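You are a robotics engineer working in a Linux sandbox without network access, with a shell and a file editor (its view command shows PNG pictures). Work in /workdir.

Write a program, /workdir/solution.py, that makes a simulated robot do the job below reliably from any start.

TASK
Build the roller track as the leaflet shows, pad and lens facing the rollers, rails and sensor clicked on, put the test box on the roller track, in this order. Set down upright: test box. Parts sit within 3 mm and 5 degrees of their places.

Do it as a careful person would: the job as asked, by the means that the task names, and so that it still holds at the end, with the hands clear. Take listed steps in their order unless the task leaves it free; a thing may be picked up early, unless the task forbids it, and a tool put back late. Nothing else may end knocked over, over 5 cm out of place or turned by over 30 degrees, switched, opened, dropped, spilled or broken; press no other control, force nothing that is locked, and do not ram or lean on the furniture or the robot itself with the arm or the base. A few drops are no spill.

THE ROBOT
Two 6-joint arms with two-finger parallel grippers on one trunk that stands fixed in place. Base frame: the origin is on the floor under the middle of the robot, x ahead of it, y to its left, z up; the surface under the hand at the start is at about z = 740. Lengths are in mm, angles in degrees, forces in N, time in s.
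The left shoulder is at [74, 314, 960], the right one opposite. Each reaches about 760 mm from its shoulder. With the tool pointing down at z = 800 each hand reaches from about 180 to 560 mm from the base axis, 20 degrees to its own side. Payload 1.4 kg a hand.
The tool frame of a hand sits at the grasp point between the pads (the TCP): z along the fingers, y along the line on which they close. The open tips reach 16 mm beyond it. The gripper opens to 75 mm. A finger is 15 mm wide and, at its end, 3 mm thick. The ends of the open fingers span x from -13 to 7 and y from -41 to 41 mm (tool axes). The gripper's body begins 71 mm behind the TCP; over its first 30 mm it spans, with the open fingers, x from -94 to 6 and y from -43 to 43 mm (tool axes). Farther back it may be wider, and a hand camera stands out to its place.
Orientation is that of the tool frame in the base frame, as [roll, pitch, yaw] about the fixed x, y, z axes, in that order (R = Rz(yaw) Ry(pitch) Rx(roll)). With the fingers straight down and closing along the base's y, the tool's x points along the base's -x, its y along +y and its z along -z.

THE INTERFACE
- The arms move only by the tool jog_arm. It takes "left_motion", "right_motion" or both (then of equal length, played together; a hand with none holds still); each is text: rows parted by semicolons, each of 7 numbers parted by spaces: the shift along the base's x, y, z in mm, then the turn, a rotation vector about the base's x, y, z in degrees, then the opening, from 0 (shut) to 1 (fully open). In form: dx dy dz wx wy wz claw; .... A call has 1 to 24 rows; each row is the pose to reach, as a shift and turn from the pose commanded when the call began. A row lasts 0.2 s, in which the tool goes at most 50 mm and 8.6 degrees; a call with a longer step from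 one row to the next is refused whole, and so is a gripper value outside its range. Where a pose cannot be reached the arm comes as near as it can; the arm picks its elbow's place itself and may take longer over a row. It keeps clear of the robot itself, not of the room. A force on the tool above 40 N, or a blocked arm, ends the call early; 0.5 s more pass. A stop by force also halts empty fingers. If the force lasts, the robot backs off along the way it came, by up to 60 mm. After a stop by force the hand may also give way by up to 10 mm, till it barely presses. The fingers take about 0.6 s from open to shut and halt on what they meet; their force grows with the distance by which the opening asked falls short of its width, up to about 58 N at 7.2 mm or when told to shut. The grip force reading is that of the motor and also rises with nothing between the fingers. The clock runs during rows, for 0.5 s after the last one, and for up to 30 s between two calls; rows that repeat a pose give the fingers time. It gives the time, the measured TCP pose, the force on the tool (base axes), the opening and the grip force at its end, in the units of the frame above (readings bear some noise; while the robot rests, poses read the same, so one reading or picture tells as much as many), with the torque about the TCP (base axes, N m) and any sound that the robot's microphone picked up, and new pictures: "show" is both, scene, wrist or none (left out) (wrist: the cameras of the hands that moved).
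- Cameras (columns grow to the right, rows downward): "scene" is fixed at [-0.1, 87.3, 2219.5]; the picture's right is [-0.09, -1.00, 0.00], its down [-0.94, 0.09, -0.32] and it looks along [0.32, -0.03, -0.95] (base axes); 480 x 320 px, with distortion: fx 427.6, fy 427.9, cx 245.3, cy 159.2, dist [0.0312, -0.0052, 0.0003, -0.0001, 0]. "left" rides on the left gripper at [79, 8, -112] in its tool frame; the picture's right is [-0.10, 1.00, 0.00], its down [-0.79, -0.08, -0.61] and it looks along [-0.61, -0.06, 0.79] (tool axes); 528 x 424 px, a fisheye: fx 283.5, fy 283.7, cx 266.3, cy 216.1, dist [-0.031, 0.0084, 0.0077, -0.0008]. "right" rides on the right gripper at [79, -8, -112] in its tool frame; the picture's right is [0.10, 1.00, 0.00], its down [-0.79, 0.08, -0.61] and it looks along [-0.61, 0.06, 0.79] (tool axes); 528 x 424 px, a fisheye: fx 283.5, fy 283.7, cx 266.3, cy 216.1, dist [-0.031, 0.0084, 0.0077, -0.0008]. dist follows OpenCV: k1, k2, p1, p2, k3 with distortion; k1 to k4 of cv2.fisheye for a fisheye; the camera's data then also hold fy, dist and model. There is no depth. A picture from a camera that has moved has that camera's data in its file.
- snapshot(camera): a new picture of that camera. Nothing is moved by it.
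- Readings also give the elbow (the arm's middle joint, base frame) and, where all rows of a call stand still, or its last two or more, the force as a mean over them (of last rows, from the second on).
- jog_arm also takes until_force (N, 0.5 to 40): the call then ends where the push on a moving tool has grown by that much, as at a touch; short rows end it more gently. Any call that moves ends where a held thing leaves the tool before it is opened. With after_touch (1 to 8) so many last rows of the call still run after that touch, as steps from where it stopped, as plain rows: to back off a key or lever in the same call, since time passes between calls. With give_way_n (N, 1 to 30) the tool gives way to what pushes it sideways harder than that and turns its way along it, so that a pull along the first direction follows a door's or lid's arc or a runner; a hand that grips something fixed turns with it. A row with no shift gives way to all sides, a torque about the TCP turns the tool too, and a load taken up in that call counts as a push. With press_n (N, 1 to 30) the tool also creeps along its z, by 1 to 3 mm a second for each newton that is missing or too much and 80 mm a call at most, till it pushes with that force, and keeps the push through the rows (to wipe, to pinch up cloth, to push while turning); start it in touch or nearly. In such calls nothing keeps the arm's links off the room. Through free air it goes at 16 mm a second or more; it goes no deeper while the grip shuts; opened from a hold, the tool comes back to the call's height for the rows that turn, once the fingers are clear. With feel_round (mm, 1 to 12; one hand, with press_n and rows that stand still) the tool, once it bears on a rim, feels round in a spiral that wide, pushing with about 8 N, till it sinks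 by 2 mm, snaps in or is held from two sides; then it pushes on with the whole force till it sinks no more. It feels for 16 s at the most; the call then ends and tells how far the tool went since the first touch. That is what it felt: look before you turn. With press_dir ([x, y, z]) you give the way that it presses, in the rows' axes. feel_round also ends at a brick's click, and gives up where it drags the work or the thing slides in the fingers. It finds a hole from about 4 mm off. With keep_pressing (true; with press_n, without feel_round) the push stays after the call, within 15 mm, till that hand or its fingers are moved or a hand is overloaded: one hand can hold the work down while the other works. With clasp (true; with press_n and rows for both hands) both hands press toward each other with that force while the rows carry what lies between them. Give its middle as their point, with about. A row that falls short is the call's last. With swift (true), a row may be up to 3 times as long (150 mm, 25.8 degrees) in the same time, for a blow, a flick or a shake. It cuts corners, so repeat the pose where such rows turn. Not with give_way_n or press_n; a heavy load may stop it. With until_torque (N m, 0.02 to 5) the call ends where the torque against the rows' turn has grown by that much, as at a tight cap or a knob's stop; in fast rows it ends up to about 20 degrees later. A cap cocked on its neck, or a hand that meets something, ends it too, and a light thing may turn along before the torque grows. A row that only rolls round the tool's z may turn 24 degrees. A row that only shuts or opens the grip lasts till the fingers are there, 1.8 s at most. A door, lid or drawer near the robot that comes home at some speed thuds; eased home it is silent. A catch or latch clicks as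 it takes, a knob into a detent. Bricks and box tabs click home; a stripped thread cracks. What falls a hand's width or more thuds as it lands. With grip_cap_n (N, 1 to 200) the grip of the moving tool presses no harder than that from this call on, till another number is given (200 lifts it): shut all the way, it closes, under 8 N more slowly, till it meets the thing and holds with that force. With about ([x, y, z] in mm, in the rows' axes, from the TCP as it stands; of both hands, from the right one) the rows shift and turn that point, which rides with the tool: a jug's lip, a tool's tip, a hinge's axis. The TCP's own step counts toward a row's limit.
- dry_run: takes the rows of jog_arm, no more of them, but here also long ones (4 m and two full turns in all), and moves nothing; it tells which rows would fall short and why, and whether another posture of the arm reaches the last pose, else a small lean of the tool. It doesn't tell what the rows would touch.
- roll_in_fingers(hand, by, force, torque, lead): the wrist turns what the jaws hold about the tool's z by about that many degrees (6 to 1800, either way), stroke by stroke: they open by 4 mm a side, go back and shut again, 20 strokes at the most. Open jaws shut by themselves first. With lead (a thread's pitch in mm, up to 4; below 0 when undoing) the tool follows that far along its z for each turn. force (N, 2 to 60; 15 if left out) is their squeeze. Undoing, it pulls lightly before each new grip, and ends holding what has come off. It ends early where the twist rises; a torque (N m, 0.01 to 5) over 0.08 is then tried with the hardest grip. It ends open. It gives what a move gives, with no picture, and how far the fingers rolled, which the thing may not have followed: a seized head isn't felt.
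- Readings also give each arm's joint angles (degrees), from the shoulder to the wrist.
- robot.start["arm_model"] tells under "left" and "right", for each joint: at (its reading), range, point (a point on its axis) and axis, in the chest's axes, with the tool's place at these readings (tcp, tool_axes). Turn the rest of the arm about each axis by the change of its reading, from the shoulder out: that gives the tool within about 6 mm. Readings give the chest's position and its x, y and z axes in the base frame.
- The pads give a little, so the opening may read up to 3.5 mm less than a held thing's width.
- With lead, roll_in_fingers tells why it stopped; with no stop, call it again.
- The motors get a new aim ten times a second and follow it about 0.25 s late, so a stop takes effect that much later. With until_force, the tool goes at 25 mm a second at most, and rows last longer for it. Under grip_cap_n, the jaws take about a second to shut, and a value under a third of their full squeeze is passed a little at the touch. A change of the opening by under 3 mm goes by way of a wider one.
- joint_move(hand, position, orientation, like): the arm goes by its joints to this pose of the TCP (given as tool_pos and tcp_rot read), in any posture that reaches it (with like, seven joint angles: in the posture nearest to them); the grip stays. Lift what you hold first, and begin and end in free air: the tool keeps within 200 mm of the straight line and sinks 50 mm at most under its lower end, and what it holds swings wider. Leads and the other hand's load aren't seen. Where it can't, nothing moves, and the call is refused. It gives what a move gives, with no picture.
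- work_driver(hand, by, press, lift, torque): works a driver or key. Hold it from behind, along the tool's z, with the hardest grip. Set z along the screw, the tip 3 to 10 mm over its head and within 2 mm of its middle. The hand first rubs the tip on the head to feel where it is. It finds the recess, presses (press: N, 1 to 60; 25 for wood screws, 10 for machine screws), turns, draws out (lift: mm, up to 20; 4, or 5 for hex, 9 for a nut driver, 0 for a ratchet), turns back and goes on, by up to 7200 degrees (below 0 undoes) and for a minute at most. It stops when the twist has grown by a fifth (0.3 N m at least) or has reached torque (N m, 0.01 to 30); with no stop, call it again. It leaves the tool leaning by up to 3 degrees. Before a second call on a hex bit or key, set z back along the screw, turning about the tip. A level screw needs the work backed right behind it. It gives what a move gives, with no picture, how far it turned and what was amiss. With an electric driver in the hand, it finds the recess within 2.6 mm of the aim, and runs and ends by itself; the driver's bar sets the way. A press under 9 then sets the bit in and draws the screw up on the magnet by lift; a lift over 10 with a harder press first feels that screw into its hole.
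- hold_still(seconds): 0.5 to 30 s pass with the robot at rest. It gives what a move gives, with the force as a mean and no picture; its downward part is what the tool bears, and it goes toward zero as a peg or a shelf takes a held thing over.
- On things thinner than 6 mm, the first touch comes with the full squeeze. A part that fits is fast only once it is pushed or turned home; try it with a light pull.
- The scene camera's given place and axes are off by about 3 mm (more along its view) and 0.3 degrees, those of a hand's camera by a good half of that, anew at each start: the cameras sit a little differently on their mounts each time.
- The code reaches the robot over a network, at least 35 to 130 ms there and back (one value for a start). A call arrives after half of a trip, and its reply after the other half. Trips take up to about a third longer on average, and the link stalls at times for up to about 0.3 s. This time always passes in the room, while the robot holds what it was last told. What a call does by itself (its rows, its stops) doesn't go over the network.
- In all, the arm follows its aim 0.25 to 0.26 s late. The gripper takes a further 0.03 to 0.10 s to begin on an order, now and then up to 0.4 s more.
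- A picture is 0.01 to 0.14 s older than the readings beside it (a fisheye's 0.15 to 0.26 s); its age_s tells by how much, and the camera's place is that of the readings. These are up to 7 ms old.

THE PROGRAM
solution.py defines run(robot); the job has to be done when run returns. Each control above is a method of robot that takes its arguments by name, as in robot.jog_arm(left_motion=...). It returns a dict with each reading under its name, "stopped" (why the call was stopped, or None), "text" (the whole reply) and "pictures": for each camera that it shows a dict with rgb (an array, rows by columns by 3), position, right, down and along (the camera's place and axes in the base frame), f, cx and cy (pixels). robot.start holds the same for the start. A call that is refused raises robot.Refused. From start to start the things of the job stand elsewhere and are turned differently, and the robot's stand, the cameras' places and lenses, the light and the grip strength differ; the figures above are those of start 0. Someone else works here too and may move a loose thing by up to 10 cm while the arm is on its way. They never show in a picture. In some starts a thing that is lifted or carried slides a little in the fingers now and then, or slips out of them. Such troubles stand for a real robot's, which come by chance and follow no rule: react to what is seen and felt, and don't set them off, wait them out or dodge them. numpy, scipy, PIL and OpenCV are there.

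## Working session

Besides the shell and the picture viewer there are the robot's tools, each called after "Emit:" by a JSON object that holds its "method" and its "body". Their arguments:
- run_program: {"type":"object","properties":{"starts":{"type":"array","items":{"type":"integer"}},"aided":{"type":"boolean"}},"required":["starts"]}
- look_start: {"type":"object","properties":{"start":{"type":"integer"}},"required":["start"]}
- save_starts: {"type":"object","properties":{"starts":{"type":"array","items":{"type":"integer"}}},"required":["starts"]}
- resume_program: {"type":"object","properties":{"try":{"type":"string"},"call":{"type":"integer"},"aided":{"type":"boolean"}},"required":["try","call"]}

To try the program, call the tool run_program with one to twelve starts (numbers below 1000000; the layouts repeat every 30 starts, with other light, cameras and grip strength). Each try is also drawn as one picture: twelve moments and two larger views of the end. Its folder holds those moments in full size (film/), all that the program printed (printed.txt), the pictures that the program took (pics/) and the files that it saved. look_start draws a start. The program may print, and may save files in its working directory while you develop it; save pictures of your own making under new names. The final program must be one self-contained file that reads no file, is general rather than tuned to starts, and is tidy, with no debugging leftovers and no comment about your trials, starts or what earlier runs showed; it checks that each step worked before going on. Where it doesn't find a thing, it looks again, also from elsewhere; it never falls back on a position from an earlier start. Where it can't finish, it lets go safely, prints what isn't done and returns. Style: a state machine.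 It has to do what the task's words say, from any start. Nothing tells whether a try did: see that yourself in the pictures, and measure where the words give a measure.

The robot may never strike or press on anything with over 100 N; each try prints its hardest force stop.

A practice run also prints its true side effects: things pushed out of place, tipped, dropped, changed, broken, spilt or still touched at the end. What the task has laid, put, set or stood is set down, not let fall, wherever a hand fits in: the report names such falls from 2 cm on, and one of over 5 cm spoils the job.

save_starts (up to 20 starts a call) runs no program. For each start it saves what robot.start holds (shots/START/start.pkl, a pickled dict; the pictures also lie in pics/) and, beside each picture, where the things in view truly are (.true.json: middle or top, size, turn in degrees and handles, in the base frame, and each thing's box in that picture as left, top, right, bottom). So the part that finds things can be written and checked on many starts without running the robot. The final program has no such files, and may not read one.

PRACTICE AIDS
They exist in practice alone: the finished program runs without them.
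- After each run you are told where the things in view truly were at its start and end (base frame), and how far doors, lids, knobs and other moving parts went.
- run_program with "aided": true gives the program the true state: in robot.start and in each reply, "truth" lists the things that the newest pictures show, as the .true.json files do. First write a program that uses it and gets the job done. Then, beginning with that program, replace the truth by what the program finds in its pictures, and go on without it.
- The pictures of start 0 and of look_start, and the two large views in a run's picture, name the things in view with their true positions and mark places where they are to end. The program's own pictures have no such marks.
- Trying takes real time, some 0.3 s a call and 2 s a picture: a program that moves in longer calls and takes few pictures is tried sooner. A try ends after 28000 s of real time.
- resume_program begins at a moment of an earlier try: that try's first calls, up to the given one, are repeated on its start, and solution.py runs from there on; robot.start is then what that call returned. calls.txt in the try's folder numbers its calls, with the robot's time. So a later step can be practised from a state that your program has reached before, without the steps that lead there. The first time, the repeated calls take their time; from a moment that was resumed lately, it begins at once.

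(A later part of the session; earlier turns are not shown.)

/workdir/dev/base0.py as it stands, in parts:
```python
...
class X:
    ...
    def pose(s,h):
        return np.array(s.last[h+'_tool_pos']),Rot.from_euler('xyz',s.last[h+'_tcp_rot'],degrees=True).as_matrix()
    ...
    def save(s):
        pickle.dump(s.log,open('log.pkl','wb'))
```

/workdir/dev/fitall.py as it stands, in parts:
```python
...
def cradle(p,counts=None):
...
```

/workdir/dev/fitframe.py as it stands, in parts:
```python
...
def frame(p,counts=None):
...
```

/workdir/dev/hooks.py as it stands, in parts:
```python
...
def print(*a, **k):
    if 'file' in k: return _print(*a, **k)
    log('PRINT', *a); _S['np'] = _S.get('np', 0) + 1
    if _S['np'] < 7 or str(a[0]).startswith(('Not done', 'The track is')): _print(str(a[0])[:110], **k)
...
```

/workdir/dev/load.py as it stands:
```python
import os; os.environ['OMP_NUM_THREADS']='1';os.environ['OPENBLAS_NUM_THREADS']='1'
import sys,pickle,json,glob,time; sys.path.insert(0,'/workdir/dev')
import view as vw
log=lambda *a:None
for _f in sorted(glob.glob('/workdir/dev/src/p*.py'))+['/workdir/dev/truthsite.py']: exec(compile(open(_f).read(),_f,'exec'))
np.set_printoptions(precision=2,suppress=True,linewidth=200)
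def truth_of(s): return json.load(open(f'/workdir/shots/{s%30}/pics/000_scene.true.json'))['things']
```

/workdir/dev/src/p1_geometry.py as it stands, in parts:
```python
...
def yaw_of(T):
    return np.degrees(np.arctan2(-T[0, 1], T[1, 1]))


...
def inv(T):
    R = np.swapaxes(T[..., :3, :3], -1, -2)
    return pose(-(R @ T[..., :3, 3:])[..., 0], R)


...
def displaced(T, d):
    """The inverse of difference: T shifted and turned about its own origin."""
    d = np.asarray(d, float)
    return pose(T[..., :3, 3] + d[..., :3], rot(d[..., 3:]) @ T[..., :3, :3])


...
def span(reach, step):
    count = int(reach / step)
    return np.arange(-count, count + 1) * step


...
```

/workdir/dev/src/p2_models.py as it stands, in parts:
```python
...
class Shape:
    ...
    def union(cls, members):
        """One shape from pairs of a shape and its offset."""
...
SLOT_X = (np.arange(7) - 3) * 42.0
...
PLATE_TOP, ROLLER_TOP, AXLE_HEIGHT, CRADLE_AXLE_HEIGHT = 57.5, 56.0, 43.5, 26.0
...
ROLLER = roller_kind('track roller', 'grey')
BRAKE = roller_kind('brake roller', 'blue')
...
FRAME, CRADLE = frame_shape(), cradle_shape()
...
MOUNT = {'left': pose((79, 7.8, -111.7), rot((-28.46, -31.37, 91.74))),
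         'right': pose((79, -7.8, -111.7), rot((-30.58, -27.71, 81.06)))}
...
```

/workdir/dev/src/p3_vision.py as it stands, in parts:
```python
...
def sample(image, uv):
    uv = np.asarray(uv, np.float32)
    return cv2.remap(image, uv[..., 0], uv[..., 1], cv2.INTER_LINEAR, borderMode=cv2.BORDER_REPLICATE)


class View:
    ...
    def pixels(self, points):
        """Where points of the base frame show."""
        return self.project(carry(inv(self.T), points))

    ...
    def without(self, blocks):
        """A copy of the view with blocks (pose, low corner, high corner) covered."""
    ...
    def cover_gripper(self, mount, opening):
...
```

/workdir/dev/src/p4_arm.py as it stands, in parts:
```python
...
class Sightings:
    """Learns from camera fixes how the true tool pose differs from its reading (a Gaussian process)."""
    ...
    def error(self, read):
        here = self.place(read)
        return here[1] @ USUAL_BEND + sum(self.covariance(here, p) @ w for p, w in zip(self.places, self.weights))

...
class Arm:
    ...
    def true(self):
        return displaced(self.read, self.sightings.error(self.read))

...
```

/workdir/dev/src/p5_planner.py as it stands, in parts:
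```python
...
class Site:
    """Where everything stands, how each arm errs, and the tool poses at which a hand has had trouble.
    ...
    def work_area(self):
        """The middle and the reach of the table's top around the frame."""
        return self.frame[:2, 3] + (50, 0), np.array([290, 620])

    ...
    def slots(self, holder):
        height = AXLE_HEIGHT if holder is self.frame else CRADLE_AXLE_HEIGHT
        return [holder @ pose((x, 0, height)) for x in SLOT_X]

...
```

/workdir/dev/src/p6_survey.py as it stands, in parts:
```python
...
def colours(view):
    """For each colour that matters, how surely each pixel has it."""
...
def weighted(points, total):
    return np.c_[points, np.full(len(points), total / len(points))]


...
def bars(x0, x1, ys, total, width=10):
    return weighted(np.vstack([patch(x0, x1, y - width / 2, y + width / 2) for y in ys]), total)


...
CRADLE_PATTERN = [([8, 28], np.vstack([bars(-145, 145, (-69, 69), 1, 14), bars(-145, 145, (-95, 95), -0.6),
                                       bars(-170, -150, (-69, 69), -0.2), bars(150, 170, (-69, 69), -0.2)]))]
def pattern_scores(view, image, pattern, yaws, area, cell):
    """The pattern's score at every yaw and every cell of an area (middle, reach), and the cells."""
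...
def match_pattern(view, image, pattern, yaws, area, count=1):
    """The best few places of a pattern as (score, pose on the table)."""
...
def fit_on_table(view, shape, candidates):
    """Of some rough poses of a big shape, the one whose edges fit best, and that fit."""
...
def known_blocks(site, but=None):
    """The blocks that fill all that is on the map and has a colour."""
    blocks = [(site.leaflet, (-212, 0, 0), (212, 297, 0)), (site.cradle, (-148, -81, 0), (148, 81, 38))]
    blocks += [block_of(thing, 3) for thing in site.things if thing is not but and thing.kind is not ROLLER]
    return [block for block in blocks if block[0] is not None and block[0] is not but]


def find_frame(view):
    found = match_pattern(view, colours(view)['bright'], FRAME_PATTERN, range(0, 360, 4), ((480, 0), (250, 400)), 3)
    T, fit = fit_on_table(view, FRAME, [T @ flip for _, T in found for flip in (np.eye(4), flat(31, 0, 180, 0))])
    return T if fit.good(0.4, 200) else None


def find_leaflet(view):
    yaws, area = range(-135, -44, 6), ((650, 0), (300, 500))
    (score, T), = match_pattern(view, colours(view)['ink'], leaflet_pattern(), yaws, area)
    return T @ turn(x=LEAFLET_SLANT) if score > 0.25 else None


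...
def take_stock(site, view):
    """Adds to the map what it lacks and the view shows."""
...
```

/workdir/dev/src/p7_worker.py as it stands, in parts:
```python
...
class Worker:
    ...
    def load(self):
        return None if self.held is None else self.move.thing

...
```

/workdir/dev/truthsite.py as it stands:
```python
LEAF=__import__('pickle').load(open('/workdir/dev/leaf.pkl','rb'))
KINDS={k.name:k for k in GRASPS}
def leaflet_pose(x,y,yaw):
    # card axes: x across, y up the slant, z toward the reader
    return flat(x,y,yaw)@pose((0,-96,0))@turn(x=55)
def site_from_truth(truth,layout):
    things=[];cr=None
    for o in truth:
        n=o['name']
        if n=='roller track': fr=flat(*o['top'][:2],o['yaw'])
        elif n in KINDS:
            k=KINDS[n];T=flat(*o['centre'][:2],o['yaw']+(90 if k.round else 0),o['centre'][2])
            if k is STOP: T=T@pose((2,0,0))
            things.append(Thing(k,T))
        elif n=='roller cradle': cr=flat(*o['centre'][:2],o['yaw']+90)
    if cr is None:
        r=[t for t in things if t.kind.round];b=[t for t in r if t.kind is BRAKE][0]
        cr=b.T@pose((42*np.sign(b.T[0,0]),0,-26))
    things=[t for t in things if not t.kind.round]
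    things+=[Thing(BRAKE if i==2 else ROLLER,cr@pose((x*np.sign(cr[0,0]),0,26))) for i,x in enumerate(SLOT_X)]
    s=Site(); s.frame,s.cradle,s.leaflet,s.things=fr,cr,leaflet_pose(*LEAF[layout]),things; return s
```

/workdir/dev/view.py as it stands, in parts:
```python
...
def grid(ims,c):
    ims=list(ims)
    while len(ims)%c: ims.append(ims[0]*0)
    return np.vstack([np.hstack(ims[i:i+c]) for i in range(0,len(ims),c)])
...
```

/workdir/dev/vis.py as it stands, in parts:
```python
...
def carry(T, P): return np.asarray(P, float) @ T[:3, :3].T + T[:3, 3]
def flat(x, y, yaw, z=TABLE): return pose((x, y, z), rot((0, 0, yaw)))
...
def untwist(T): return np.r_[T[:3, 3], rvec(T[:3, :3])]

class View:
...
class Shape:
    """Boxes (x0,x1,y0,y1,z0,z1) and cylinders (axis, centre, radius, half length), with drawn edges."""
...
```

View /workdir/runs/050_start338/film.png

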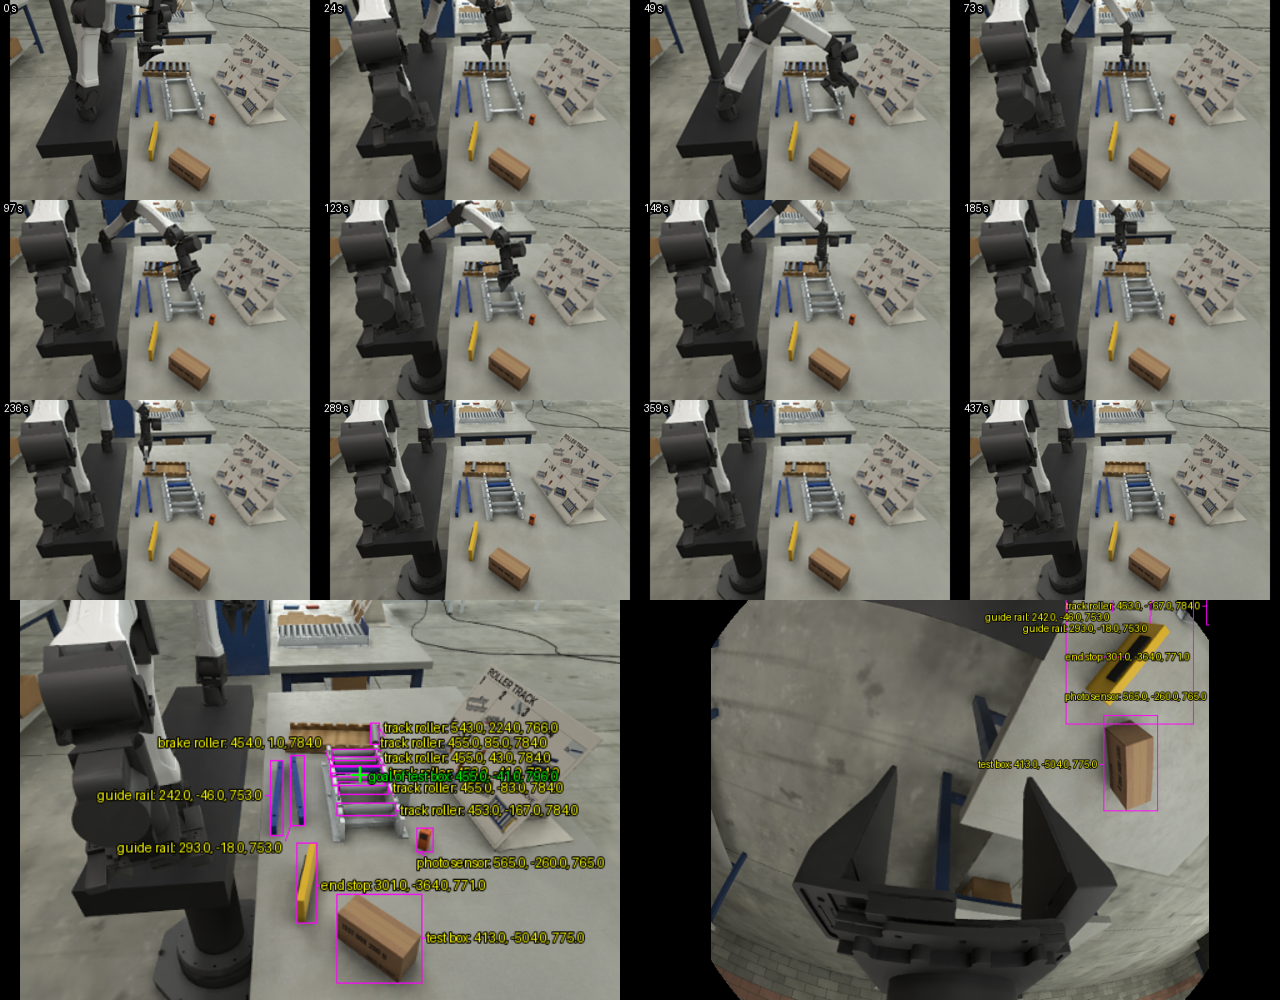

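```bash
cd /workdir/dev && cat src/p3* && ls ../runs/050_start338/pics | grep png | tr '\n' ' ' && cat ../runs/050_start338/pics/036_left.json && sed -n 1,40p view.py
```

```text
# ---------------------------------------------------------------------------------------------
# Edge fitting. M is always the pose of a shape in the camera's axes.
# ---------------------------------------------------------------------------------------------

def sample(image, uv):
    uv = np.asarray(uv, np.float32)
    return cv2.remap(image, uv[..., 0], uv[..., 1], cv2.INTER_LINEAR, borderMode=cv2.BORDER_REPLICATE)


class View:
    """A picture, its camera, a mask of the pixels that the robot does not cover, and how the table's grey shows."""

    def __init__(self, picture, grey=None):
        self.rgb = np.ascontiguousarray(picture['rgb'])
        self.smooth = cv2.GaussianBlur(self.rgb.astype(np.float32), (0, 0), 0.6)
        self.focal = np.array([picture['f'], picture.get('fy', picture['f'])])
        self.centre = np.array([picture['cx'], picture['cy']])
        self.bend, self.fisheye = np.asarray(picture['dist'], float), picture.get('model') == 'fisheye'
        U, _, Vt = np.linalg.svd(np.array([picture['right'], picture['down'], picture['along']], float).T)
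        self.T = pose(picture['position'], U @ Vt)
        self.colours, self.free = {}, np.ones(self.rgb.shape[:2], np.uint8)
        if self.fisheye:
            rows, columns = np.indices(self.free.shape)
            self.free[np.hypot(columns - self.centre[0], rows - self.centre[1]) > 1.02 * self.focal[0]] = 0
        self.grey = self.table_grey() if grey is None else grey

    def table_grey(self):
        uv = self.pixels(grid(range(200, 700, 10), span(500, 10), [TABLE]))
        table = sample(self.smooth, uv[self.sees(uv)][None])[0]
        return np.median(table[table.sum(1) >= np.percentile(table.sum(1), 35)], 0)

    def project(self, P):
        k = self.bend
        if self.fisheye:
            radius = np.maximum(np.hypot(P[..., 0], P[..., 1]), 1e-9)
            angle = np.minimum(np.arctan2(radius, P[..., 2]), 1.5)
            s = angle * angle
            scale = angle * (1 + s * (k[0] + s * (k[1] + s * (k[2] + s * k[3])))) / radius
            return P[..., :2] * scale[..., None] * self.focal + self.centre
        q = P[..., :2] / np.maximum(P[..., 2:], 1.0)
        s = np.minimum((q * q).sum(-1, keepdims=True), 2.0)
        skew = 2 * q * (q @ k[[3, 2]])[..., None] + s * k[[3, 2]]
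        return (q * (1 + s * (k[0] + s * (k[1] + s * k[4]))) + skew) * self.focal + self.centre

    def pixels(self, points):
        """Where points of the base frame show."""
        return self.project(carry(inv(self.T), points))

    def looks_down_on(self, T):
        way = self.T[:3, 3] - T[:3, 3]
        return way[2] > 0.75 * norm(way)

    def sees(self, uv):
        height, width = self.free.shape
        u, v = np.rint(uv[..., 0]).astype(int), np.rint(uv[..., 1]).astype(int)
        inside = (u > 2) & (v > 2) & (u < width - 3) & (v < height - 3)
        return inside & (self.free[np.clip(v, 0, height - 1), np.clip(u, 0, width - 1)] > 0)

    def cover(self, P, margin):
        """Takes the convex outline of points in camera axes out of the free pixels."""
        hull = cv2.convexHull(np.rint(np.clip(self.project(P), -2000, 2000)).astype(np.int32))
        cv2.fillConvexPoly(self.free, hull, 0)
        cv2.polylines(self.free, [hull], True, 0, 2 * margin + 1)

    def without(self, blocks):
        """A copy of the view with blocks (pose, low corner, high corner) covered."""
        view = copy.copy(self)
        view.free = self.free.copy()
        for T, low, high in blocks:
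            corners = grid(*(np.linspace(a, b, 4) for a, b in zip(low, high)))
            view.cover(carry(inv(self.T) @ T, corners), 1)
        return view

    def cover_gripper(self, mount, opening):
        to_camera = inv(mount)
        for side in (1, -1):
            sections = []
            for z, thick, back in FINGER:
                inner = opening / 2 + 0.04 * (16 - z)
                sections.append([(FINGER_FRONT, side * inner, z), (FINGER_FRONT, side * (inner + thick), z),
                                 (back, side * inner, z), (back, side * (inner + 3), z)])
            sections.append([(x, y, -66) for x, y, _ in sections[-1]])
            for pair in zip(sections, sections[1:]):
                self.cover(carry(to_camera, np.vstack(pair)), 2)
        for y in span(42, 14):
            self.cover(carry(to_camera, grid([-94, 6], [y - 7, y + 7], [-62, -90, -140])), 4)


def visible_edges(view, shape, M, others=()):
    """The shape's edge points that show, their pixels and the edges' normals there."""
    eye = inv(M)[:3, 3]
    points, tangents = shape.outline(eye)
    P = carry(M, points)
    uv = view.project(P)
    step = view.project(P + 0.2 * tangents @ M[:3, :3].T) - uv
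    keep = np.flatnonzero(view.sees(uv) & (norm(step) * norm(P) > 0.06 * view.focal[0]))
    keep = keep[~shape.hides(eye, points[keep])]
    for other, M_other in others:
        back = inv(M_other)
        keep = keep[~other.hides(back[:3, 3], carry(back, P[keep]), 1.0)]
    return points[keep], uv[keep], step[keep][:, ::-1] * [-1, 1] / norm(step[keep])[:, None]


def edges_near(view, uv, normal, reach):
    """Offsets and strengths of the picture's four strongest edges along each normal."""
    offsets = np.arange(-reach - 2, reach + 3.0)
    line = uv[:, None] + offsets[:, None] * normal[:, None]
    aside = 1.2 * normal[:, None, ::-1] * [1, -1]
    profile = sum(sample(view.smooth, line + k * aside) for k in (-1, 0, 1)) / 3
    slope = np.sqrt(((profile[:, 2:] - profile[:, :-2]) ** 2).mean(2)) / 2
    a, b, c = slope[:, :-2], slope[:, 1:-1], slope[:, 2:]
    peaks = np.where((b >= a) & (b > c) & view.sees(line[:, 2:-2]), b, 0)
    places = offsets[2:-2] + 0.5 * (a - c) / np.minimum(a - 2 * b + c, -1e-6)
    best = np.argsort(-peaks, axis=1)[:, :4]
    return np.take_along_axis(places, best, 1), np.take_along_axis(peaks, best, 1)


def soft_match(offsets, strengths, sigma):
    weights = np.clip((strengths - 1.5) / 5, 0, 1) * np.exp(-0.5 * np.minimum((offsets / sigma) ** 2, 60))
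    total = weights.sum(1)
    return (weights * offsets).sum(1) / np.maximum(total, 1e-9), total / (total + 0.15)


def edge_maps(view, blur):
    """Edge strength in eight directions."""
    gx, gy = cv2.Sobel(view.smooth, -1, 1, 0, scale=1 / 8), cv2.Sobel(view.smooth, -1, 0, 1, scale=1 / 8)
    xx, yy, xy = (gx * gx).mean(2), (gy * gy).mean(2), (gx * gy).mean(2)
    strength, angle = np.clip((np.sqrt(xx + yy) - 1.5) / 6, 0, 1) * view.free, np.arctan2(2 * xy, xx - yy)
    return np.stack([cv2.GaussianBlur((strength * np.cos(angle - k * np.pi / 4)).astype(np.float32), (0, 0), blur)
                     for k in range(8)])


def direction_index(normal):
    return np.rint(np.arctan2(normal[..., 1], normal[..., 0]) * 8 / np.pi).astype(int) % 8


def search(view, shape, M, about, moves, others=(), count=3):
    """The best few poses among M moved by each twist in moves, taken in the axes of the pose about."""
    points, uv, normal = visible_edges(view, shape, M, others)
    if len(points) < 8:
        return []
    every = slice(None, None, len(points) // 300 + 1)
    points, uv, direction = points[every], uv[every], direction_index(normal[every])
    maps = edge_maps(view, 1.5)
    flow = (view.project(carry(about @ twist(0.1 * np.eye(6)) @ inv(about) @ M, points)) - uv) * 10
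    u, v = (np.clip(uv[:, i] + 0.5 + moves @ flow[:, :, i], 0, maps.shape[2 - i] - 1).astype(np.int32) for i in (0, 1))
    score = maps[direction, v, u].mean(1)
    found = []
    for _ in range(count):
        best = score.argmax()
        found.append(about @ twist(moves[best]) @ inv(about) @ M)
        score[np.hypot(u[:, ::8] - u[best, ::8], v[:, ::8] - v[best, ::8]).mean(1) < 4] = -1
    return found


class Fit:
    """A shape's fitted pose M, the share of its edge points that found an edge, and their number."""

    def __init__(self, M, share=0.0, count=0):
        self.M, self.share, self.count = M, share, count

    def good(self, share=0.5, count=25):
        return self.share >= share and self.share * self.count >= count


def refine(view, shape, M, expected, about, spread, others=(), sigmas=(3, 2, 1.4, 1, 0.7, 0.7)):
    """Pulls M onto the picture's edges. It may leave expected by spread, in the axes of about."""
    stiffness = np.diag(4 / np.asarray(spread, float) ** 2)
    fit = Fit(M)
    for sigma in sigmas:
        points, uv, normal = visible_edges(view, shape, M, others)
        if len(points) < 8:
            return Fit(M)
        offsets, strengths = edges_near(view, uv, normal, int(2.5 * sigma + 1.5))
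        nudged = view.project(carry(about @ twist(0.01 * np.eye(6)) @ inv(about) @ M, points))
        J = ((nudged - uv) * normal).sum(-1).T / 0.01
        away, step = untwist(inv(about) @ M @ inv(expected) @ about), np.zeros(6)
        for _ in range(4):
            residual, weight = soft_match(offsets - (J @ step)[:, None], strengths, sigma)
            A = J.T * weight / (sigma + 0.5) ** 2
            step += np.linalg.solve(A @ J + stiffness, A @ residual - stiffness @ (away + step))
        M = about @ twist(step) @ inv(about) @ M
        fit = Fit(M, weight.mean(), len(weight))
    return fit


def best_fit(view, shape, starts, expected, about, spread, others=(), trust=0.0):
    """The best of the fits from several starts. To beat the first, another has to be better by trust."""
    fits = [refine(view, shape, M, expected, about, spread, others) for M in starts]
    most = max(fit.count for fit in fits)
    return max(fits, key=lambda fit: (fit.share + trust * (fit is fits[0])) * min(fit.count, 0.8 * most))
000_left.png 000_right.png 000_scene.png 004_scene.png 010_left.png 014_left.png 021_right.png 026_right.png 030_right.png 036_left.png 039_left.png 044_left.png 053_left.png 057_left.png 060_left.png 063_left.png 067_left.png 073_left.png 077_left.png 083_left.png 090_left.png 093_left.png 098_left.png 101_left.png 105_left.png 110_left.png 114_left.png 118_left.png 126_left.png 130_left.png 133_left.png 137_left.png 142_left.png 147_left.png 151_left.png 158_left.png 161_left.png 165_left.png 170_left.png 175_left.png 179_left.png 188_left.png 191_left.png 195_left.png 202_left.png 205_left.png 208_left.png 214_left.png 217_left.png 226_left.png 229_left.png 233_left.png 236_scene.png 239_left.png 243_right.png 247_right.png 251_left.png 257_right.png 260_right.png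 266_left.png 271_right.png 276_left.png 280_right.png 285_left.png 289_right.png 292_right.png 297_left.png 301_left.png 308_left.png 312_left.png 315_left.png 321_left.png {"position": [449.8, 363.2, 931.3], "right": [0.9794, -0.2021, 0.0015], "down": [-0.1242, -0.5965, 0.793], "along": [-0.1594, -0.7768, -0.6092], "f": 283.5, "cx": 266.3, "cy": 216.1, "fy": 283.7, "dist": [-0.031, 0.0084, 0.0077, -0.0008], "model": "fisheye", "age_s": 0.228}import cv2, numpy as np, pickle, sys
def undist(pic, yaw=0,pitch=0,f=700,W=1000,H=800,flip=True):
    """virtual pinhole view"""
    from scipy.spatial.transform import Rotation as Rot
    u,v=np.meshgrid(np.arange(W)-W/2,np.arange(H)-H/2)
    if flip: u,v=-u,-v
    d=np.stack([u,v,np.full_like(u,f)],-1)@Rot.from_euler('xy',[pitch,yaw],degrees=True).as_matrix().T
    r=np.hypot(d[...,0],d[...,1]);th=np.arctan2(r,d[...,2]);k=pic['dist']
    t=th*(1+k[0]*th**2+k[1]*th**4+k[2]*th**6+k[3]*th**8)/np.maximum(r,1e-9)
    return cv2.remap(pic['rgb'],(pic['f']*t*d[...,0]+pic['cx']).astype('f4'),(pic['fy']*t*d[...,1]+pic['cy']).astype('f4'),cv2.INTER_CUBIC)
def save(n,im): cv2.imwrite(n,np.ascontiguousarray(im[...,::-1]))
def grid(ims,c):
    ims=list(ims)
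    while len(ims)%c: ims.append(ims[0]*0)
    return np.vstack([np.hstack(ims[i:i+c]) for i in range(0,len(ims),c)])
def scatter(x,y,w=240,h=170,c=None,line=False):
    im=np.full((h,w,3),255,'u1');x=np.asarray(x,float);y=np.asarray(y,float)
    fx=lambda v:int(8+(v-x.min())/(np.ptp(x)+1e-9)*(w-16));fy=lambda v:int(h-14-(v-y.min())/(np.ptp(y)+1e-9)*(h-28))
    cv2.line(im,(fx(0),0),(fx(0),h),(200,200,200));cv2.line(im,(0,fy(0)),(w,fy(0)),(200,200,200))
    for i,(a,b) in enumerate(zip(x,y)): cv2.circle(im,(fx(a),fy(b)),2,(0,0,200) if c is None or not c[i] else (255,0,0),-1)
    if line: cv2.polylines(im,[np.array([(fx(a),fy(b)) for a,b in zip(x,y)])],False,(0,150,0))
    cv2.putText(im,'y %.2f..%.2f'%(y.min(),y.max()),(2,11),0,.4,(0,0,0));cv2.putText(im,'x %.2f..%.2f'%(x.min(),x.max()),(2,h-2),0,.4,(0,0,0))
    cv2.rectangle(im,(0,0),(w-1,h-1),(0,0,0));return im
```

```bash
cd /workdir/dev && cat > /tmp/c1.py <<'EOF'
exec(open('/workdir/dev/load.py').read())
def pic(p):
    d = json.load(open(p + '.json')); d['rgb'] = cv2.imread(p + '.png')[..., ::-1]; return d
D = '/workdir/runs/050_start338/pics/'
ims = []
for n in ('004_scene', '236_scene'):
    v = View(pic(D + n)); s = Site(); take_stock(s, v)
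    print(n, s.frame[:3, 3], s.cradle[:3, 3], yaw_of(s.cradle), [(t.kind.name[:5], t.T[:2, 3].round()) for t in s.things if t.kind.round])
    print([(round(sc, 3), T[:2, 3].round(), round(yaw_of(T))) for sc, T in match_pattern(v, colours(v)['brown'], CRADLE_PATTERN, range(-90, 90, 4), s.work_area(), 4)])
    im = cv2.resize(v.rgb, None, fx=4, fy=4, interpolation=cv2.INTER_CUBIC)
    for T in s.slots(s.cradle):
        u = (v.pixels(T[:3, 3]) + .5) * 4; cv2.circle(im, tuple(u.astype(int)), 3, (255, 0, 0), -1)
    c = ((v.pixels(s.cradle[:3, 3]) + .5) * 4).astype(int)
    ims.append(im[c[1] - 212:c[1] + 212, c[0] - 132:c[0] + 132])
top = np.hstack(ims + [pic(D + '036_left')['rgb']])
vw.save('/tmp/a.png', np.vstack([top, np.hstack([pic(D + '039_left')['rgb'], pic(D + '044_left')['rgb']])]))
EOF
python3 /tmp/c1.py
```

```text
004_scene [457.86 -40.41 740.  ] [367.86 223.59 740.  ] 79.0 [('track', array([344., 100.])), ('track', array([368., 224.])), ('track', array([376., 265.])), ('track', array([384., 306.])), ('track', array([392., 347.]))]
[(0.368, array([368., 224.]), 79), (0.368, array([376., 266.]), 79), (0.368, array([373., 251.]), 79), (0.368, array([367., 220.]), 79)]
236_scene [457.39 -40.79 740.  ] [417.39 232.21 740.  ] -8.0 [('track', array([334., 244.])), ('track', array([542., 215.]))]
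[(0.542, array([417., 232.]), -8), (0.541, array([414., 232.]), -8), (0.537, array([391., 236.]), -8), (0.497, array([442., 247.]), -89)]
```

View /tmp/a.png

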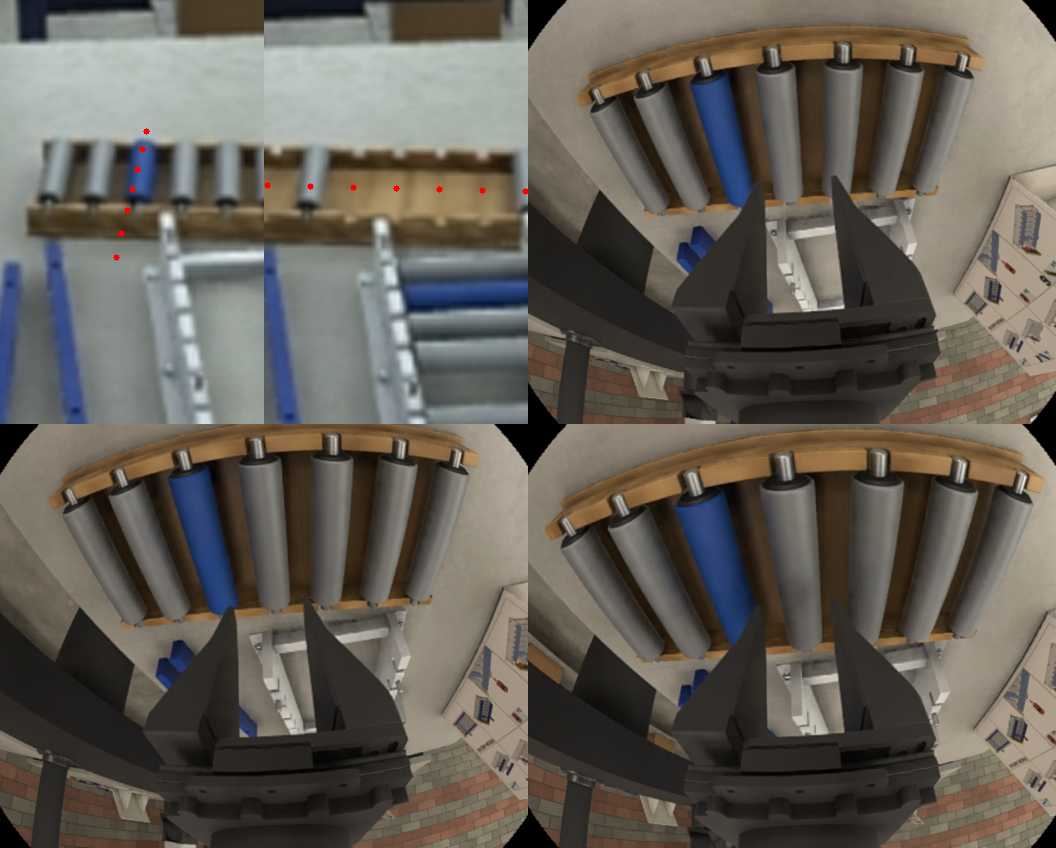

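```bash
cd /workdir/dev && grep -n "CRADLE" src/p2*; grep -n -A14 "def cradle_shape\|^CRADLE =" src/p2* | head -40; cat > /tmp/c2.py <<'EOF'
exec(open('/workdir/dev/load.py').read())
from multiprocessing import Pool
def pic(p):
    d = json.load(open(p + '.json')); d['rgb'] = cv2.imread(p + '.png')[..., ::-1]; return d
def hand_view(D, n):
    hand = n.split('_')[1]
    v = View(pic(D + n), View(pic(D + '000_' + hand)).grey); v.cover_gripper(MOUNT[hand], 75)
    read = v.T @ inv(MOUNT[hand]); v.T = displaced(read, Sightings(hand).error(read)) @ MOUNT[hand]; return v
def truth(s):
    t = [t for t in truth_of(s) if 'cradle' in t['name']][0]
    return flat(*t['middle'][:2], t['turn'] + 90 if 'turn' in t else t['turned'] + 90)
def err(T, s):
    if T is None: return None
    d = untwist(inv(truth(s)) @ T); return np.array([d[0], d[1], (d[5] + 90) % 180 - 90])
def one(D):
    names = sorted(os.path.basename(p)[:-4] for p in glob.glob(D + '*_scene.png'))
    s = int(D.split('start')[-1].split('/')[0])
    if len(names) < 2 or int(names[1][:3]) > 8: return None
    v = View(pic(D + names[1])); site = Site(); take_stock(site, v)
    return D, s, names[1], err(site.cradle, s), sum(t.kind.round for t in site.things)
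if __name__ == '__main__':
    D = '/workdir/runs/050_start338/pics/'
    s = Site(); take_stock(s, View(pic(D + '004_scene'))); take_stock(s, hand_view(D, '010_left'))
    print('hand', err(s.cradle, 338), [(t.kind.name[:5], t.T[:2, 3].round()) for t in s.things if t.kind.round])
    seen = {}
    for D in sorted(glob.glob('/workdir/runs/*/pics/')):
        if len(glob.glob(D + '*_scene.png')) > 1: seen[D.split('start')[-1]] = D
    print(len(seen), os.cpu_count())
    R = [r for r in Pool(os.cpu_count()).map(one, list(seen.values())) if r]
    pickle.dump(R, open('/tmp/cr.pkl', 'wb'))
    E = np.array([r[3] for r in R if r[3] is not None]); print(len(R), np.percentile(abs(E), [50, 90, 99], axis=0))
    for r in R:
        if r[3] is None or abs(r[3]).max() > 9 or r[4] != 7: print(r[0][14:30], *r[2:])
EOF
time python3 /tmp/c2.py
```

```text
95:PLATE_TOP, ROLLER_TOP, AXLE_HEIGHT, CRADLE_AXLE_HEIGHT = 57.5, 56.0, 43.5, 26.0
243:FRAME, CRADLE = frame_shape(), cradle_shape()
249:CRADLE_SOLIDS = [((0, 0, 3.5), (145, 78, 3.5), 0)] + [((0, y, 14.5), (145, 5, 14.5), 0) for y in (-67, 67)]
135:def cradle_shape():
136-    base = (-145, 145, -78, 78, 0, 7)
137-    boxes, lines = [base], box_edges(base)
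138-    for s in (1, -1):
139-        wall, edges = slotted_wall(-145, 145, 62 * s, 72 * s, 7, 29, [(x, 4.5, 22) for x in SLOT_X], 0.01)
140-        boxes, lines = boxes + wall, lines + [e for e in edges if e[0][2] > 28.995 or e[1][2] > 28.995]
141-    return Shape(boxes, lines=lines, step=3)
142-
143-
144-def roller_shape():
145-    ends, rings = (1, -1), ((58.1, 11.3), (60, 9.35), (60, 4), (70.8, 3.5))
146-    return Shape(cylinders=[(1, (0, 0, 0), 12.5, 55.6)] + [(1, (0, 65.7 * s, 0), 4, 5.7) for s in ends],
147-                 rings=[(1, (0, y * s, 0), radius) for s in ends for y, radius in rings], step=2)
148-
149-Traceback (most recent call last):
  File "/tmp/c2.py", line 24, in <module>
    print('hand', err(s.cradle, 338), [(t.kind.name[:5], t.T[:2, 3].round()) for t in s.things if t.kind.round])
                  ~~~^^^^^^^^^^^^^^^
  File "/tmp/c2.py", line 14, in err
    d = untwist(inv(truth(s)) @ T); return np.array([d[0], d[1], (d[5] + 90) % 180 - 90])
                    ~~~~~^^^
  File "/tmp/c2.py", line 11, in truth
    return flat(*t['middle'][:2], t['turn'] + 90 if 'turn' in t else t['turned'] + 90)
                 ~^^^^^^^^^^
KeyError: 'middle'

real	0m1.943s
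user	0m1.783s
sys	0m0.156s
```

```bash
cd /workdir/dev && python3 -c "
import json
print([t for t in json.load(open('/workdir/shots/8/pics/000_scene.true.json'))['things'] if 'cradle' in t['name']])"; grep -n -i "cradle" truthsite.py
```

```text
[{'name': 'roller cradle', 'centre': [417.0, 241.0, 754.0], 'size': [156.0, 290.0, 29.0], 'yaw': -98.0, 'tilt': 0, 'foot_top_z': [740.0, 769.0], 'box': [134, 128, 186, 210]}]
15:        elif n=='roller cradle': cr=flat(*o['centre'][:2],o['yaw']+90)
21:    s=Site(); s.frame,s.cradle,s.leaflet,s.things=fr,cr,leaflet_pose(*LEAF[layout]),things; return s
```

```bash
cd /workdir/dev && sed -i "s/return flat(\*t\['middle'\].*/return flat(*t['centre'][:2], t['yaw'] + 90)/" /tmp/c2.py && time python3 /tmp/c2.py
```

```text
hand [-29.17  19.72   2.  ] [('track', array([266., 278.])), ('track', array([307., 273.])), ('brake', array([349., 269.])), ('track', array([391., 265.])), ('track', array([433., 260.])), ('track', array([474., 256.])), ('track', array([516., 251.]))]
74 2multiprocessing.pool.RemoteTraceback: 
"""
Traceback (most recent call last):
  File "/tmp/c2.py", line 20, in one
    return D, s, names[1], err(site.cradle, s), sum(t.kind.round for t in site.things)
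                           ~~~^^^^^^^^^^^^^^^^
  File "/tmp/c2.py", line 14, in err
    d = untwist(inv(truth(s)) @ T); return np.array([d[0], d[1], (d[5] + 90) % 180 - 90])
                    ~~~~~^^^
  File "/tmp/c2.py", line 10, in truth
    t = [t for t in truth_of(s) if 'cradle' in t['name']][0]
        ~~~~~~~~~~~~~~~~~~~~~~~~~~~~~~~~~~~~~~~~~~~~~~~~~^^^
IndexError: list index out of range
"""

The above exception was the direct cause of the following exception:

Traceback (most recent call last):
  File "/tmp/c2.py", line 29, in <module>
    R = [r for r in Pool(os.cpu_count()).map(one, list(seen.values())) if r]
                    ~~~~~~~~~~~~~~~~~~~~~~~~^^^^^^^^^^^^^^^^^^^^^^^^^^
IndexError: list index out of range

real	1m4.231s
user	1m51.727s
sys	0m2.857s
```

```bash
cd /workdir/dev && cat truthsite.py | head -24; cat > /tmp/cc.py <<'EOF'
exec(open('/workdir/dev/load.py').read())
from multiprocessing import Pool
def pic(p):
    d = json.load(open(p + '.json')); d['rgb'] = cv2.imread(p + '.png')[..., ::-1]; return d
def hand_view(D, n):
    hand = n.split('_')[1]
    v = View(pic(D + n), View(pic(D + '000_' + hand)).grey); v.cover_gripper(MOUNT[hand], 75)
    read = v.T @ inv(MOUNT[hand]); v.T = displaced(read, Sightings(hand).error(read)) @ MOUNT[hand]; return v
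TR = {}
for f in glob.glob('/workdir/shots/*/pics/*.true.json'):
    for t in json.load(open(f))['things']:
        if 'cradle' in t['name']: TR[int(f.split('/')[3]) % 30] = flat(*t['centre'][:2], t['yaw'] + 90)
def err(T, s):
    if T is None: return None
    d = untwist(inv(TR[s % 30]) @ T); return np.array([d[0], d[1], (d[5] + 90) % 180 - 90])
def scenes():
    seen = {}
    for D in sorted(glob.glob('/workdir/runs/*/pics/')):
        names = sorted(os.path.basename(p)[:-4] for p in glob.glob(D + '*_scene.png'))
        s = int(D.split('start')[-1].split('/')[0].split('_')[0])
        if len(names) > 1 and int(names[1][:3]) <= 8 and s % 30 in TR: seen[s] = (D, names[1], s)
    return list(seen.values())
EOF
cat > /tmp/c3.py <<'EOF'
exec(open('/tmp/cc.py').read())
def one(a):
    D, n, s = a
    v = View(pic(D + n)); site = Site(); site.frame = find_frame(v); site.leaflet = find_leaflet(v)
    return D, n, s, site.frame, site.leaflet
if __name__ == '__main__':
    print(len(TR), len(scenes()))
    pickle.dump(Pool(2).map(one, scenes()), open('/tmp/sc.pkl', 'wb'))
EOF
time python3 /tmp/c3.py
```

```text
LEAF=__import__('pickle').load(open('/workdir/dev/leaf.pkl','rb'))
KINDS={k.name:k for k in GRASPS}
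def leaflet_pose(x,y,yaw):
    # card axes: x across, y up the slant, z toward the reader
    return flat(x,y,yaw)@pose((0,-96,0))@turn(x=55)
def site_from_truth(truth,layout):
    things=[];cr=None
    for o in truth:
        n=o['name']
        if n=='roller track': fr=flat(*o['top'][:2],o['yaw'])
        elif n in KINDS:
            k=KINDS[n];T=flat(*o['centre'][:2],o['yaw']+(90 if k.round else 0),o['centre'][2])
            if k is STOP: T=T@pose((2,0,0))
            things.append(Thing(k,T))
        elif n=='roller cradle': cr=flat(*o['centre'][:2],o['yaw']+90)
    if cr is None:
        r=[t for t in things if t.kind.round];b=[t for t in r if t.kind is BRAKE][0]
        cr=b.T@pose((42*np.sign(b.T[0,0]),0,-26))
    things=[t for t in things if not t.kind.round]
    things+=[Thing(BRAKE if i==2 else ROLLER,cr@pose((x*np.sign(cr[0,0]),0,26))) for i,x in enumerate(SLOT_X)]
    s=Site(); s.frame,s.cradle,s.leaflet,s.things=fr,cr,leaflet_pose(*LEAF[layout]),things; return s
29 72
real	0m48.432s
user	1m29.725s
sys	0m1.760s
```

```bash
cd /workdir/dev && cat > /tmp/c4.py <<'EOF'
exec(open('/tmp/cc.py').read())
def roller_at(view, T):
    uv = view.pixels(carry(T, grid([-3, 0, 3], span(45, 5), [2])))
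    blue, brown = (sample(colours(view)[colour], uv[None]).mean() for colour in ('blue', 'brown'))
    return BRAKE if blue > 0.5 else ROLLER if brown < 0.4 else None
def one(a):
    D, n, s, frame, leaflet = a
    site = Site(); site.frame, site.leaflet = frame, leaflet
    view = View(pic(D + n)).without(known_blocks(site)); area = site.work_area(); t0 = time.time()
    found = [match_pattern(view, colours(view)['brown'], CRADLE_PATTERN, range(yaw, yaw + 36, 4), area)[0] for yaw in range(-90, 90, 36)]
    out = []
    for score, T in sorted(found, key=lambda f: -f[0])[:3]:
        for x in span(42, 14):
            G = T @ pose((x, 0, 0))
            shape = Shape.union([(CRADLE, np.zeros(3))] + [(ROLLER.shape, np.array((x, 0, CRADLE_AXLE_HEIGHT))) for x in SLOT_X if roller_at(view, G @ pose((x, 0, CRADLE_AXLE_HEIGHT)))])
            F, fit = fit_on_table(view, shape, [G])
            (heights, points), = CRADLE_PATTERN
            col = np.mean([sample(colours(view)['brown'], view.pixels(carry(F, np.c_[points[:, :2], np.full(len(points), h)]))[None])[0] @ points[:, 2] for h in heights])
            out.append((fit.share, col, score, x, *err(F, s), *err(T, s)))
    return s, np.array(out), time.time() - t0
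if __name__ == '__main__':
    R = Pool(2).map(one, pickle.load(open('/tmp/sc.pkl', 'rb')))
    pickle.dump(R, open('/tmp/c4.pkl', 'wb'))
    print('time', np.mean([r[2] for r in R]))
    old = np.array([r[1][0, [2, 7, 8, 9]] for r in R]); print('old', np.percentile(abs(old), [0, 10, 50, 90, 100], axis=0))
    for w in (0, 0.3, 0.6):
        rows = []
        for s, o, _ in R:
            k = o[:, 0] + w * o[:, 1]; ok = abs(o[:, 4:7]).max(1) < 15
            rows.append((s, k[ok].max() if ok.any() else 0, k[~ok].max(), *o[k.argmax(), [0, 1, 4, 5, 6]]))
        rows = np.array(rows); rows = rows[np.argsort(rows[:, 1] - rows[:, 2])]
        print(w, '\n', rows[:4], '\n', np.percentile(abs(rows[:, 3:]), [0, 50, 100], axis=0))
EOF
time python3 /tmp/c4.py
```

```text
time 1.8227323194344838
old [[  0.34   0.02   0.16   0.  ]
 [  0.66   0.62   0.72   0.  ]
 [  0.73   3.78   3.39   0.  ]
 [  0.82   9.21   8.63   1.  ]
 [  0.84  91.35 558.65  87.  ]]
0 
 [[329.     0.     0.73   0.73   0.34  -3.62  18.33   0.1 ]
 [325.     0.63   0.68   0.68   0.69 -16.03   2.1   -0.67]
 [304.     0.62   0.66   0.66   0.59 -22.64   3.     0.5 ]
 [315.     0.69   0.72   0.72   0.62 -20.62   3.8    0.23]] 
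 [[ 0.66  0.31  0.08  0.08  0.  ]
 [ 0.72  0.69  7.16  3.16  0.21]
 [ 0.78  0.81 28.47 18.33  1.49]]
0.3 
 [[329.     0.     0.83   0.73   0.34  -3.62  18.33   0.1 ]
 [325.     0.85   0.89   0.68   0.69 -16.03   2.1   -0.67]
 [315.     0.89   0.9    0.72   0.62 -20.62   3.8    0.23]
 [306.     0.9    0.91   0.72   0.64 -20.44  -1.13  -0.28]] 
 [[ 0.65  0.31  0.08  0.11  0.01]
 [ 0.72  0.72  4.14  3.16  0.24]
 [ 0.78  0.85 22.64 18.33  0.89]]
0.6 
 [[329.     0.     0.93   0.72   0.35  -3.72  17.97  -0.01]
 [325.     1.07   1.09   0.68   0.69 -16.03   2.1   -0.67]
 [225.     1.11   1.12   0.69   0.73  18.99  11.34  -0.08]
 [306.     1.11   1.1    0.69   0.69   0.34  -2.14  -0.11]] 
 [[ 0.62  0.31  0.08  0.11  0.01]
 [ 0.71  0.73  3.9   3.16  0.23]
 [ 0.78  0.85 18.99 17.97  0.89]]
real	1m7.844s
user	2m10.322s
sys	0m1.448s
```

```bash
cd /workdir/dev && cat > /tmp/c5.py <<'EOF'
exec(open('/tmp/cc.py').read())
R = pickle.load(open('/tmp/c4.pkl', 'rb')); S = {a[2]: a for a in pickle.load(open('/tmp/sc.pkl', 'rb'))}
R.sort(key=lambda r: r[1][0, 2]); ims = []
for s, o, _ in R[:7] + R[30:33]:
    v = View(pic(S[s][0] + S[s][1])); T = TR[s % 30]
    light = np.log((v.smooth + 4) / (v.grey + 4)); red, blue = light[..., 0] - light[..., 1], light[..., 2] - light[..., 1]
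    hue, sat = np.degrees(np.arctan2(blue, red)).astype('f4'), np.hypot(red, blue).astype('f4')
    out = []
    for y in (-69, 69):
        uv = v.pixels(carry(T, grid(span(130, 5), [y], [8, 18, 28])))[None]
        out += [np.percentile(sample(hue, uv), [20, 50, 80]).round(), np.median(sample(sat, uv)).round(2)]
    print(s, o[0, [2, 7, 8, 9]], v.grey.round(), *out)
    if len(ims) < 6: ims += [v.rgb, np.repeat((colours(v)['brown'] * 255).astype('u1')[..., None], 3, 2)]
vw.save('/tmp/a.png', vw.grid([i[20:280, 60:420] for i in ims[::2] + ims[1::2]], 3))
EOF
python3 /tmp/c5.py
```

```text
36006 [   0.34  -91.35 -558.65   68.  ] [181. 172. 158.] [-60. -58. -56.] 0.37 [  1.  93. 116.] 0.06
336 [ 0.35 -0.23 -1.11 -1.  ] [191. 194. 184.] [-61. -59. -58.] 0.38 [-35. 107. 120.] 0.06
338 [  0.37 -46.24 -24.08  87.  ] [147. 154. 148.] [-60. -57. -51.] 0.38 [-44.  71. 117.] 0.06
36020 [ 0.39  4.93 -5.96 -1.  ] [194. 187. 178.] [-58. -57. -55.] 0.41 [-42.  90. 124.] 0.07
329 [ 0.43 -3.11  8.09  0.  ] [194. 186. 177.] [-60. -59. -57.] 0.41 [-49. 110. 128.] 0.08
319 [ 0.64 -0.45  7.81 -1.  ] [197. 197. 189.] [-58. -56. -54.] 0.34 [-51.  55. 117.] 0.07
327 [ 0.65  3.62 -0.76  0.  ] [176. 173. 159.] [-61. -59. -57.] 0.42 [-55. -46.  93.] 0.16
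314 [ 0.72  0.99 -4.34  0.  ] [152. 149. 144.] [-56. -55. -52.] 0.32 [-54. -50. -43.] 0.2
36000 [ 0.72  2.94 -5.15  0.  ] [149. 150. 144.] [-57. -55. -52.] 0.31 [-56. -53. -50.] 0.18
224 [0.73 2.68 0.38 0.  ] [159. 168. 172.] [-57. -57. -55.] 0.38 [-55. -50.  26.] 0.2
```

View /tmp/a.png

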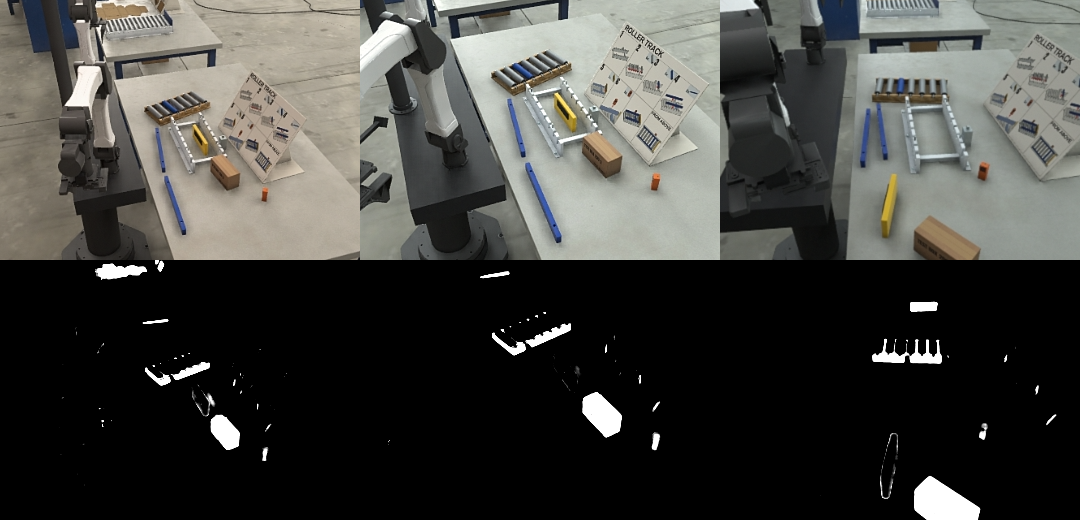

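```bash
cd /workdir/dev && cat > /tmp/c6.py <<'EOF'
exec(open('/tmp/cc.py').read())
def pattern(near, inner):
    return [([8, 28], np.vstack([bars(-145, 145, [-69], near, 14), bars(-145, 145, [69], 1 - near, 14), bars(-145, 145, (-95, 95), -0.6),
                                 bars(-170, -150, (-69, 69), -0.2), bars(150, 170, (-69, 69), -0.2)])),
            ([36], weighted(grid(SLOT_X, span(50, 2)), -inner))]
PS = [(0.5, 0.001), (0.5, 0.3), (0.7, 0.3), (0.7, 0.15), (0.8, 0.25)]
def one(a):
    D, n, s, frame, leaflet = a
    site = Site(); site.frame, site.leaflet = frame, leaflet; out = []
    names = sorted(os.path.basename(p)[:-4] for p in glob.glob(D + '*_scene.png'))
    for m in (n, names[-1]):
        view = View(pic(D + m)).without(known_blocks(site)); area = site.work_area(); yaws = np.arange(0, 360, 4)
        for p in PS:
            sc, cells = pattern_scores(view, colours(view)['brown'], pattern(*p), yaws, area, 5.0)
            T = TR[s % 30]; loc = carry(inv(T), cells.reshape(-1, 3)).reshape(cells.shape)
            ok = (abs((yaws - yaw_of(T) + 90) % 180 - 90) < 11)[:, None, None] & (abs(loc[..., 0]) < 60) & (abs(loc[..., 1]) < 22)
            k, i, j = np.unravel_index(np.where(ok, sc, -1).argmax(), sc.shape)
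            out.append((sc[ok].max(), sc[~ok].max(), *loc[i, j, :2]))
    return s, np.array(out).reshape(2, len(PS), 4)
if __name__ == '__main__':
    A = pickle.load(open('/tmp/sc.pkl', 'rb')); weak = (36006, 336, 338, 36020, 329, 319, 327)
    A = [a for a in A if a[2] in weak] + [a for a in A if a[2] not in weak][::8]
    R = Pool(2).map(one, A); X = np.array([r[1] for r in R])
    for k, p in enumerate(PS):
        for e in (0, 1):
            x = X[:, e, k]; print(p, 'empty' if e else 'full ', 'true', x[:5, 0], 'min other %.2f' % x[5:, 0].min(), 'margin', (x[:, 0] - x[:, 1])[:5], 'min other %.2f' % (x[:, 0] - x[:, 1])[5:].min(), 'err', abs(x[:, 2:]).max(0).round())
EOF
time python3 /tmp/c6.py
```

```text
(0.5, 0.001) full  true [0.34 0.4  0.42 0.62 0.65] min other 0.35 margin [0.   0.09 0.04 0.24 0.25] min other -0.01 err [14. 10.]
(0.5, 0.001) empty true [0.57 0.66 0.61 0.92 0.94] min other 0.54 margin [0.09 0.14 0.11 0.38 0.37] min other 0.04 err [15. 11.]
(0.5, 0.3) full  true [0.33 0.4  0.42 0.62 0.65] min other 0.35 margin [0.08 0.11 0.1  0.24 0.27] min other 0.04 err [14. 10.]
(0.5, 0.3) empty true [0.3  0.38 0.31 0.62 0.64] min other 0.32 margin [0.05 0.07 0.01 0.29 0.31] min other -0.00 err [15. 10.]
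(0.7, 0.3) full  true [0.49 0.54 0.56 0.73 0.77] min other 0.48 margin [0.12 0.13 0.16 0.2  0.23] min other 0.10 err [10. 10.]
(0.7, 0.3) empty true [0.35 0.4  0.32 0.62 0.65] min other 0.35 margin [-0.04 -0.03 -0.14  0.22  0.25] min other -0.04 err [15. 10.]
(0.7, 0.15) full  true [0.49 0.54 0.56 0.73 0.77] min other 0.48 margin [0.09 0.09 0.14 0.19 0.22] min other 0.08 err [10. 10.]
(0.7, 0.15) empty true [0.48 0.53 0.47 0.77 0.8 ] min other 0.46 margin [ 0.05  0.06 -0.04  0.28  0.32] min other 0.04 err [15. 11.]
(0.8, 0.25) full  true [0.57 0.62 0.63 0.79 0.83] min other 0.55 margin [0.11 0.1  0.15 0.16 0.19] min other 0.08 err [10. 10.]
(0.8, 0.25) empty true [0.42 0.46 0.39 0.68 0.7 ] min other 0.40 margin [-0.07 -0.07 -0.17  0.18  0.2 ] min other -0.06 err [15. 13.]
real	0m15.517s
user	0m27.576s
sys	0m1.771s
```

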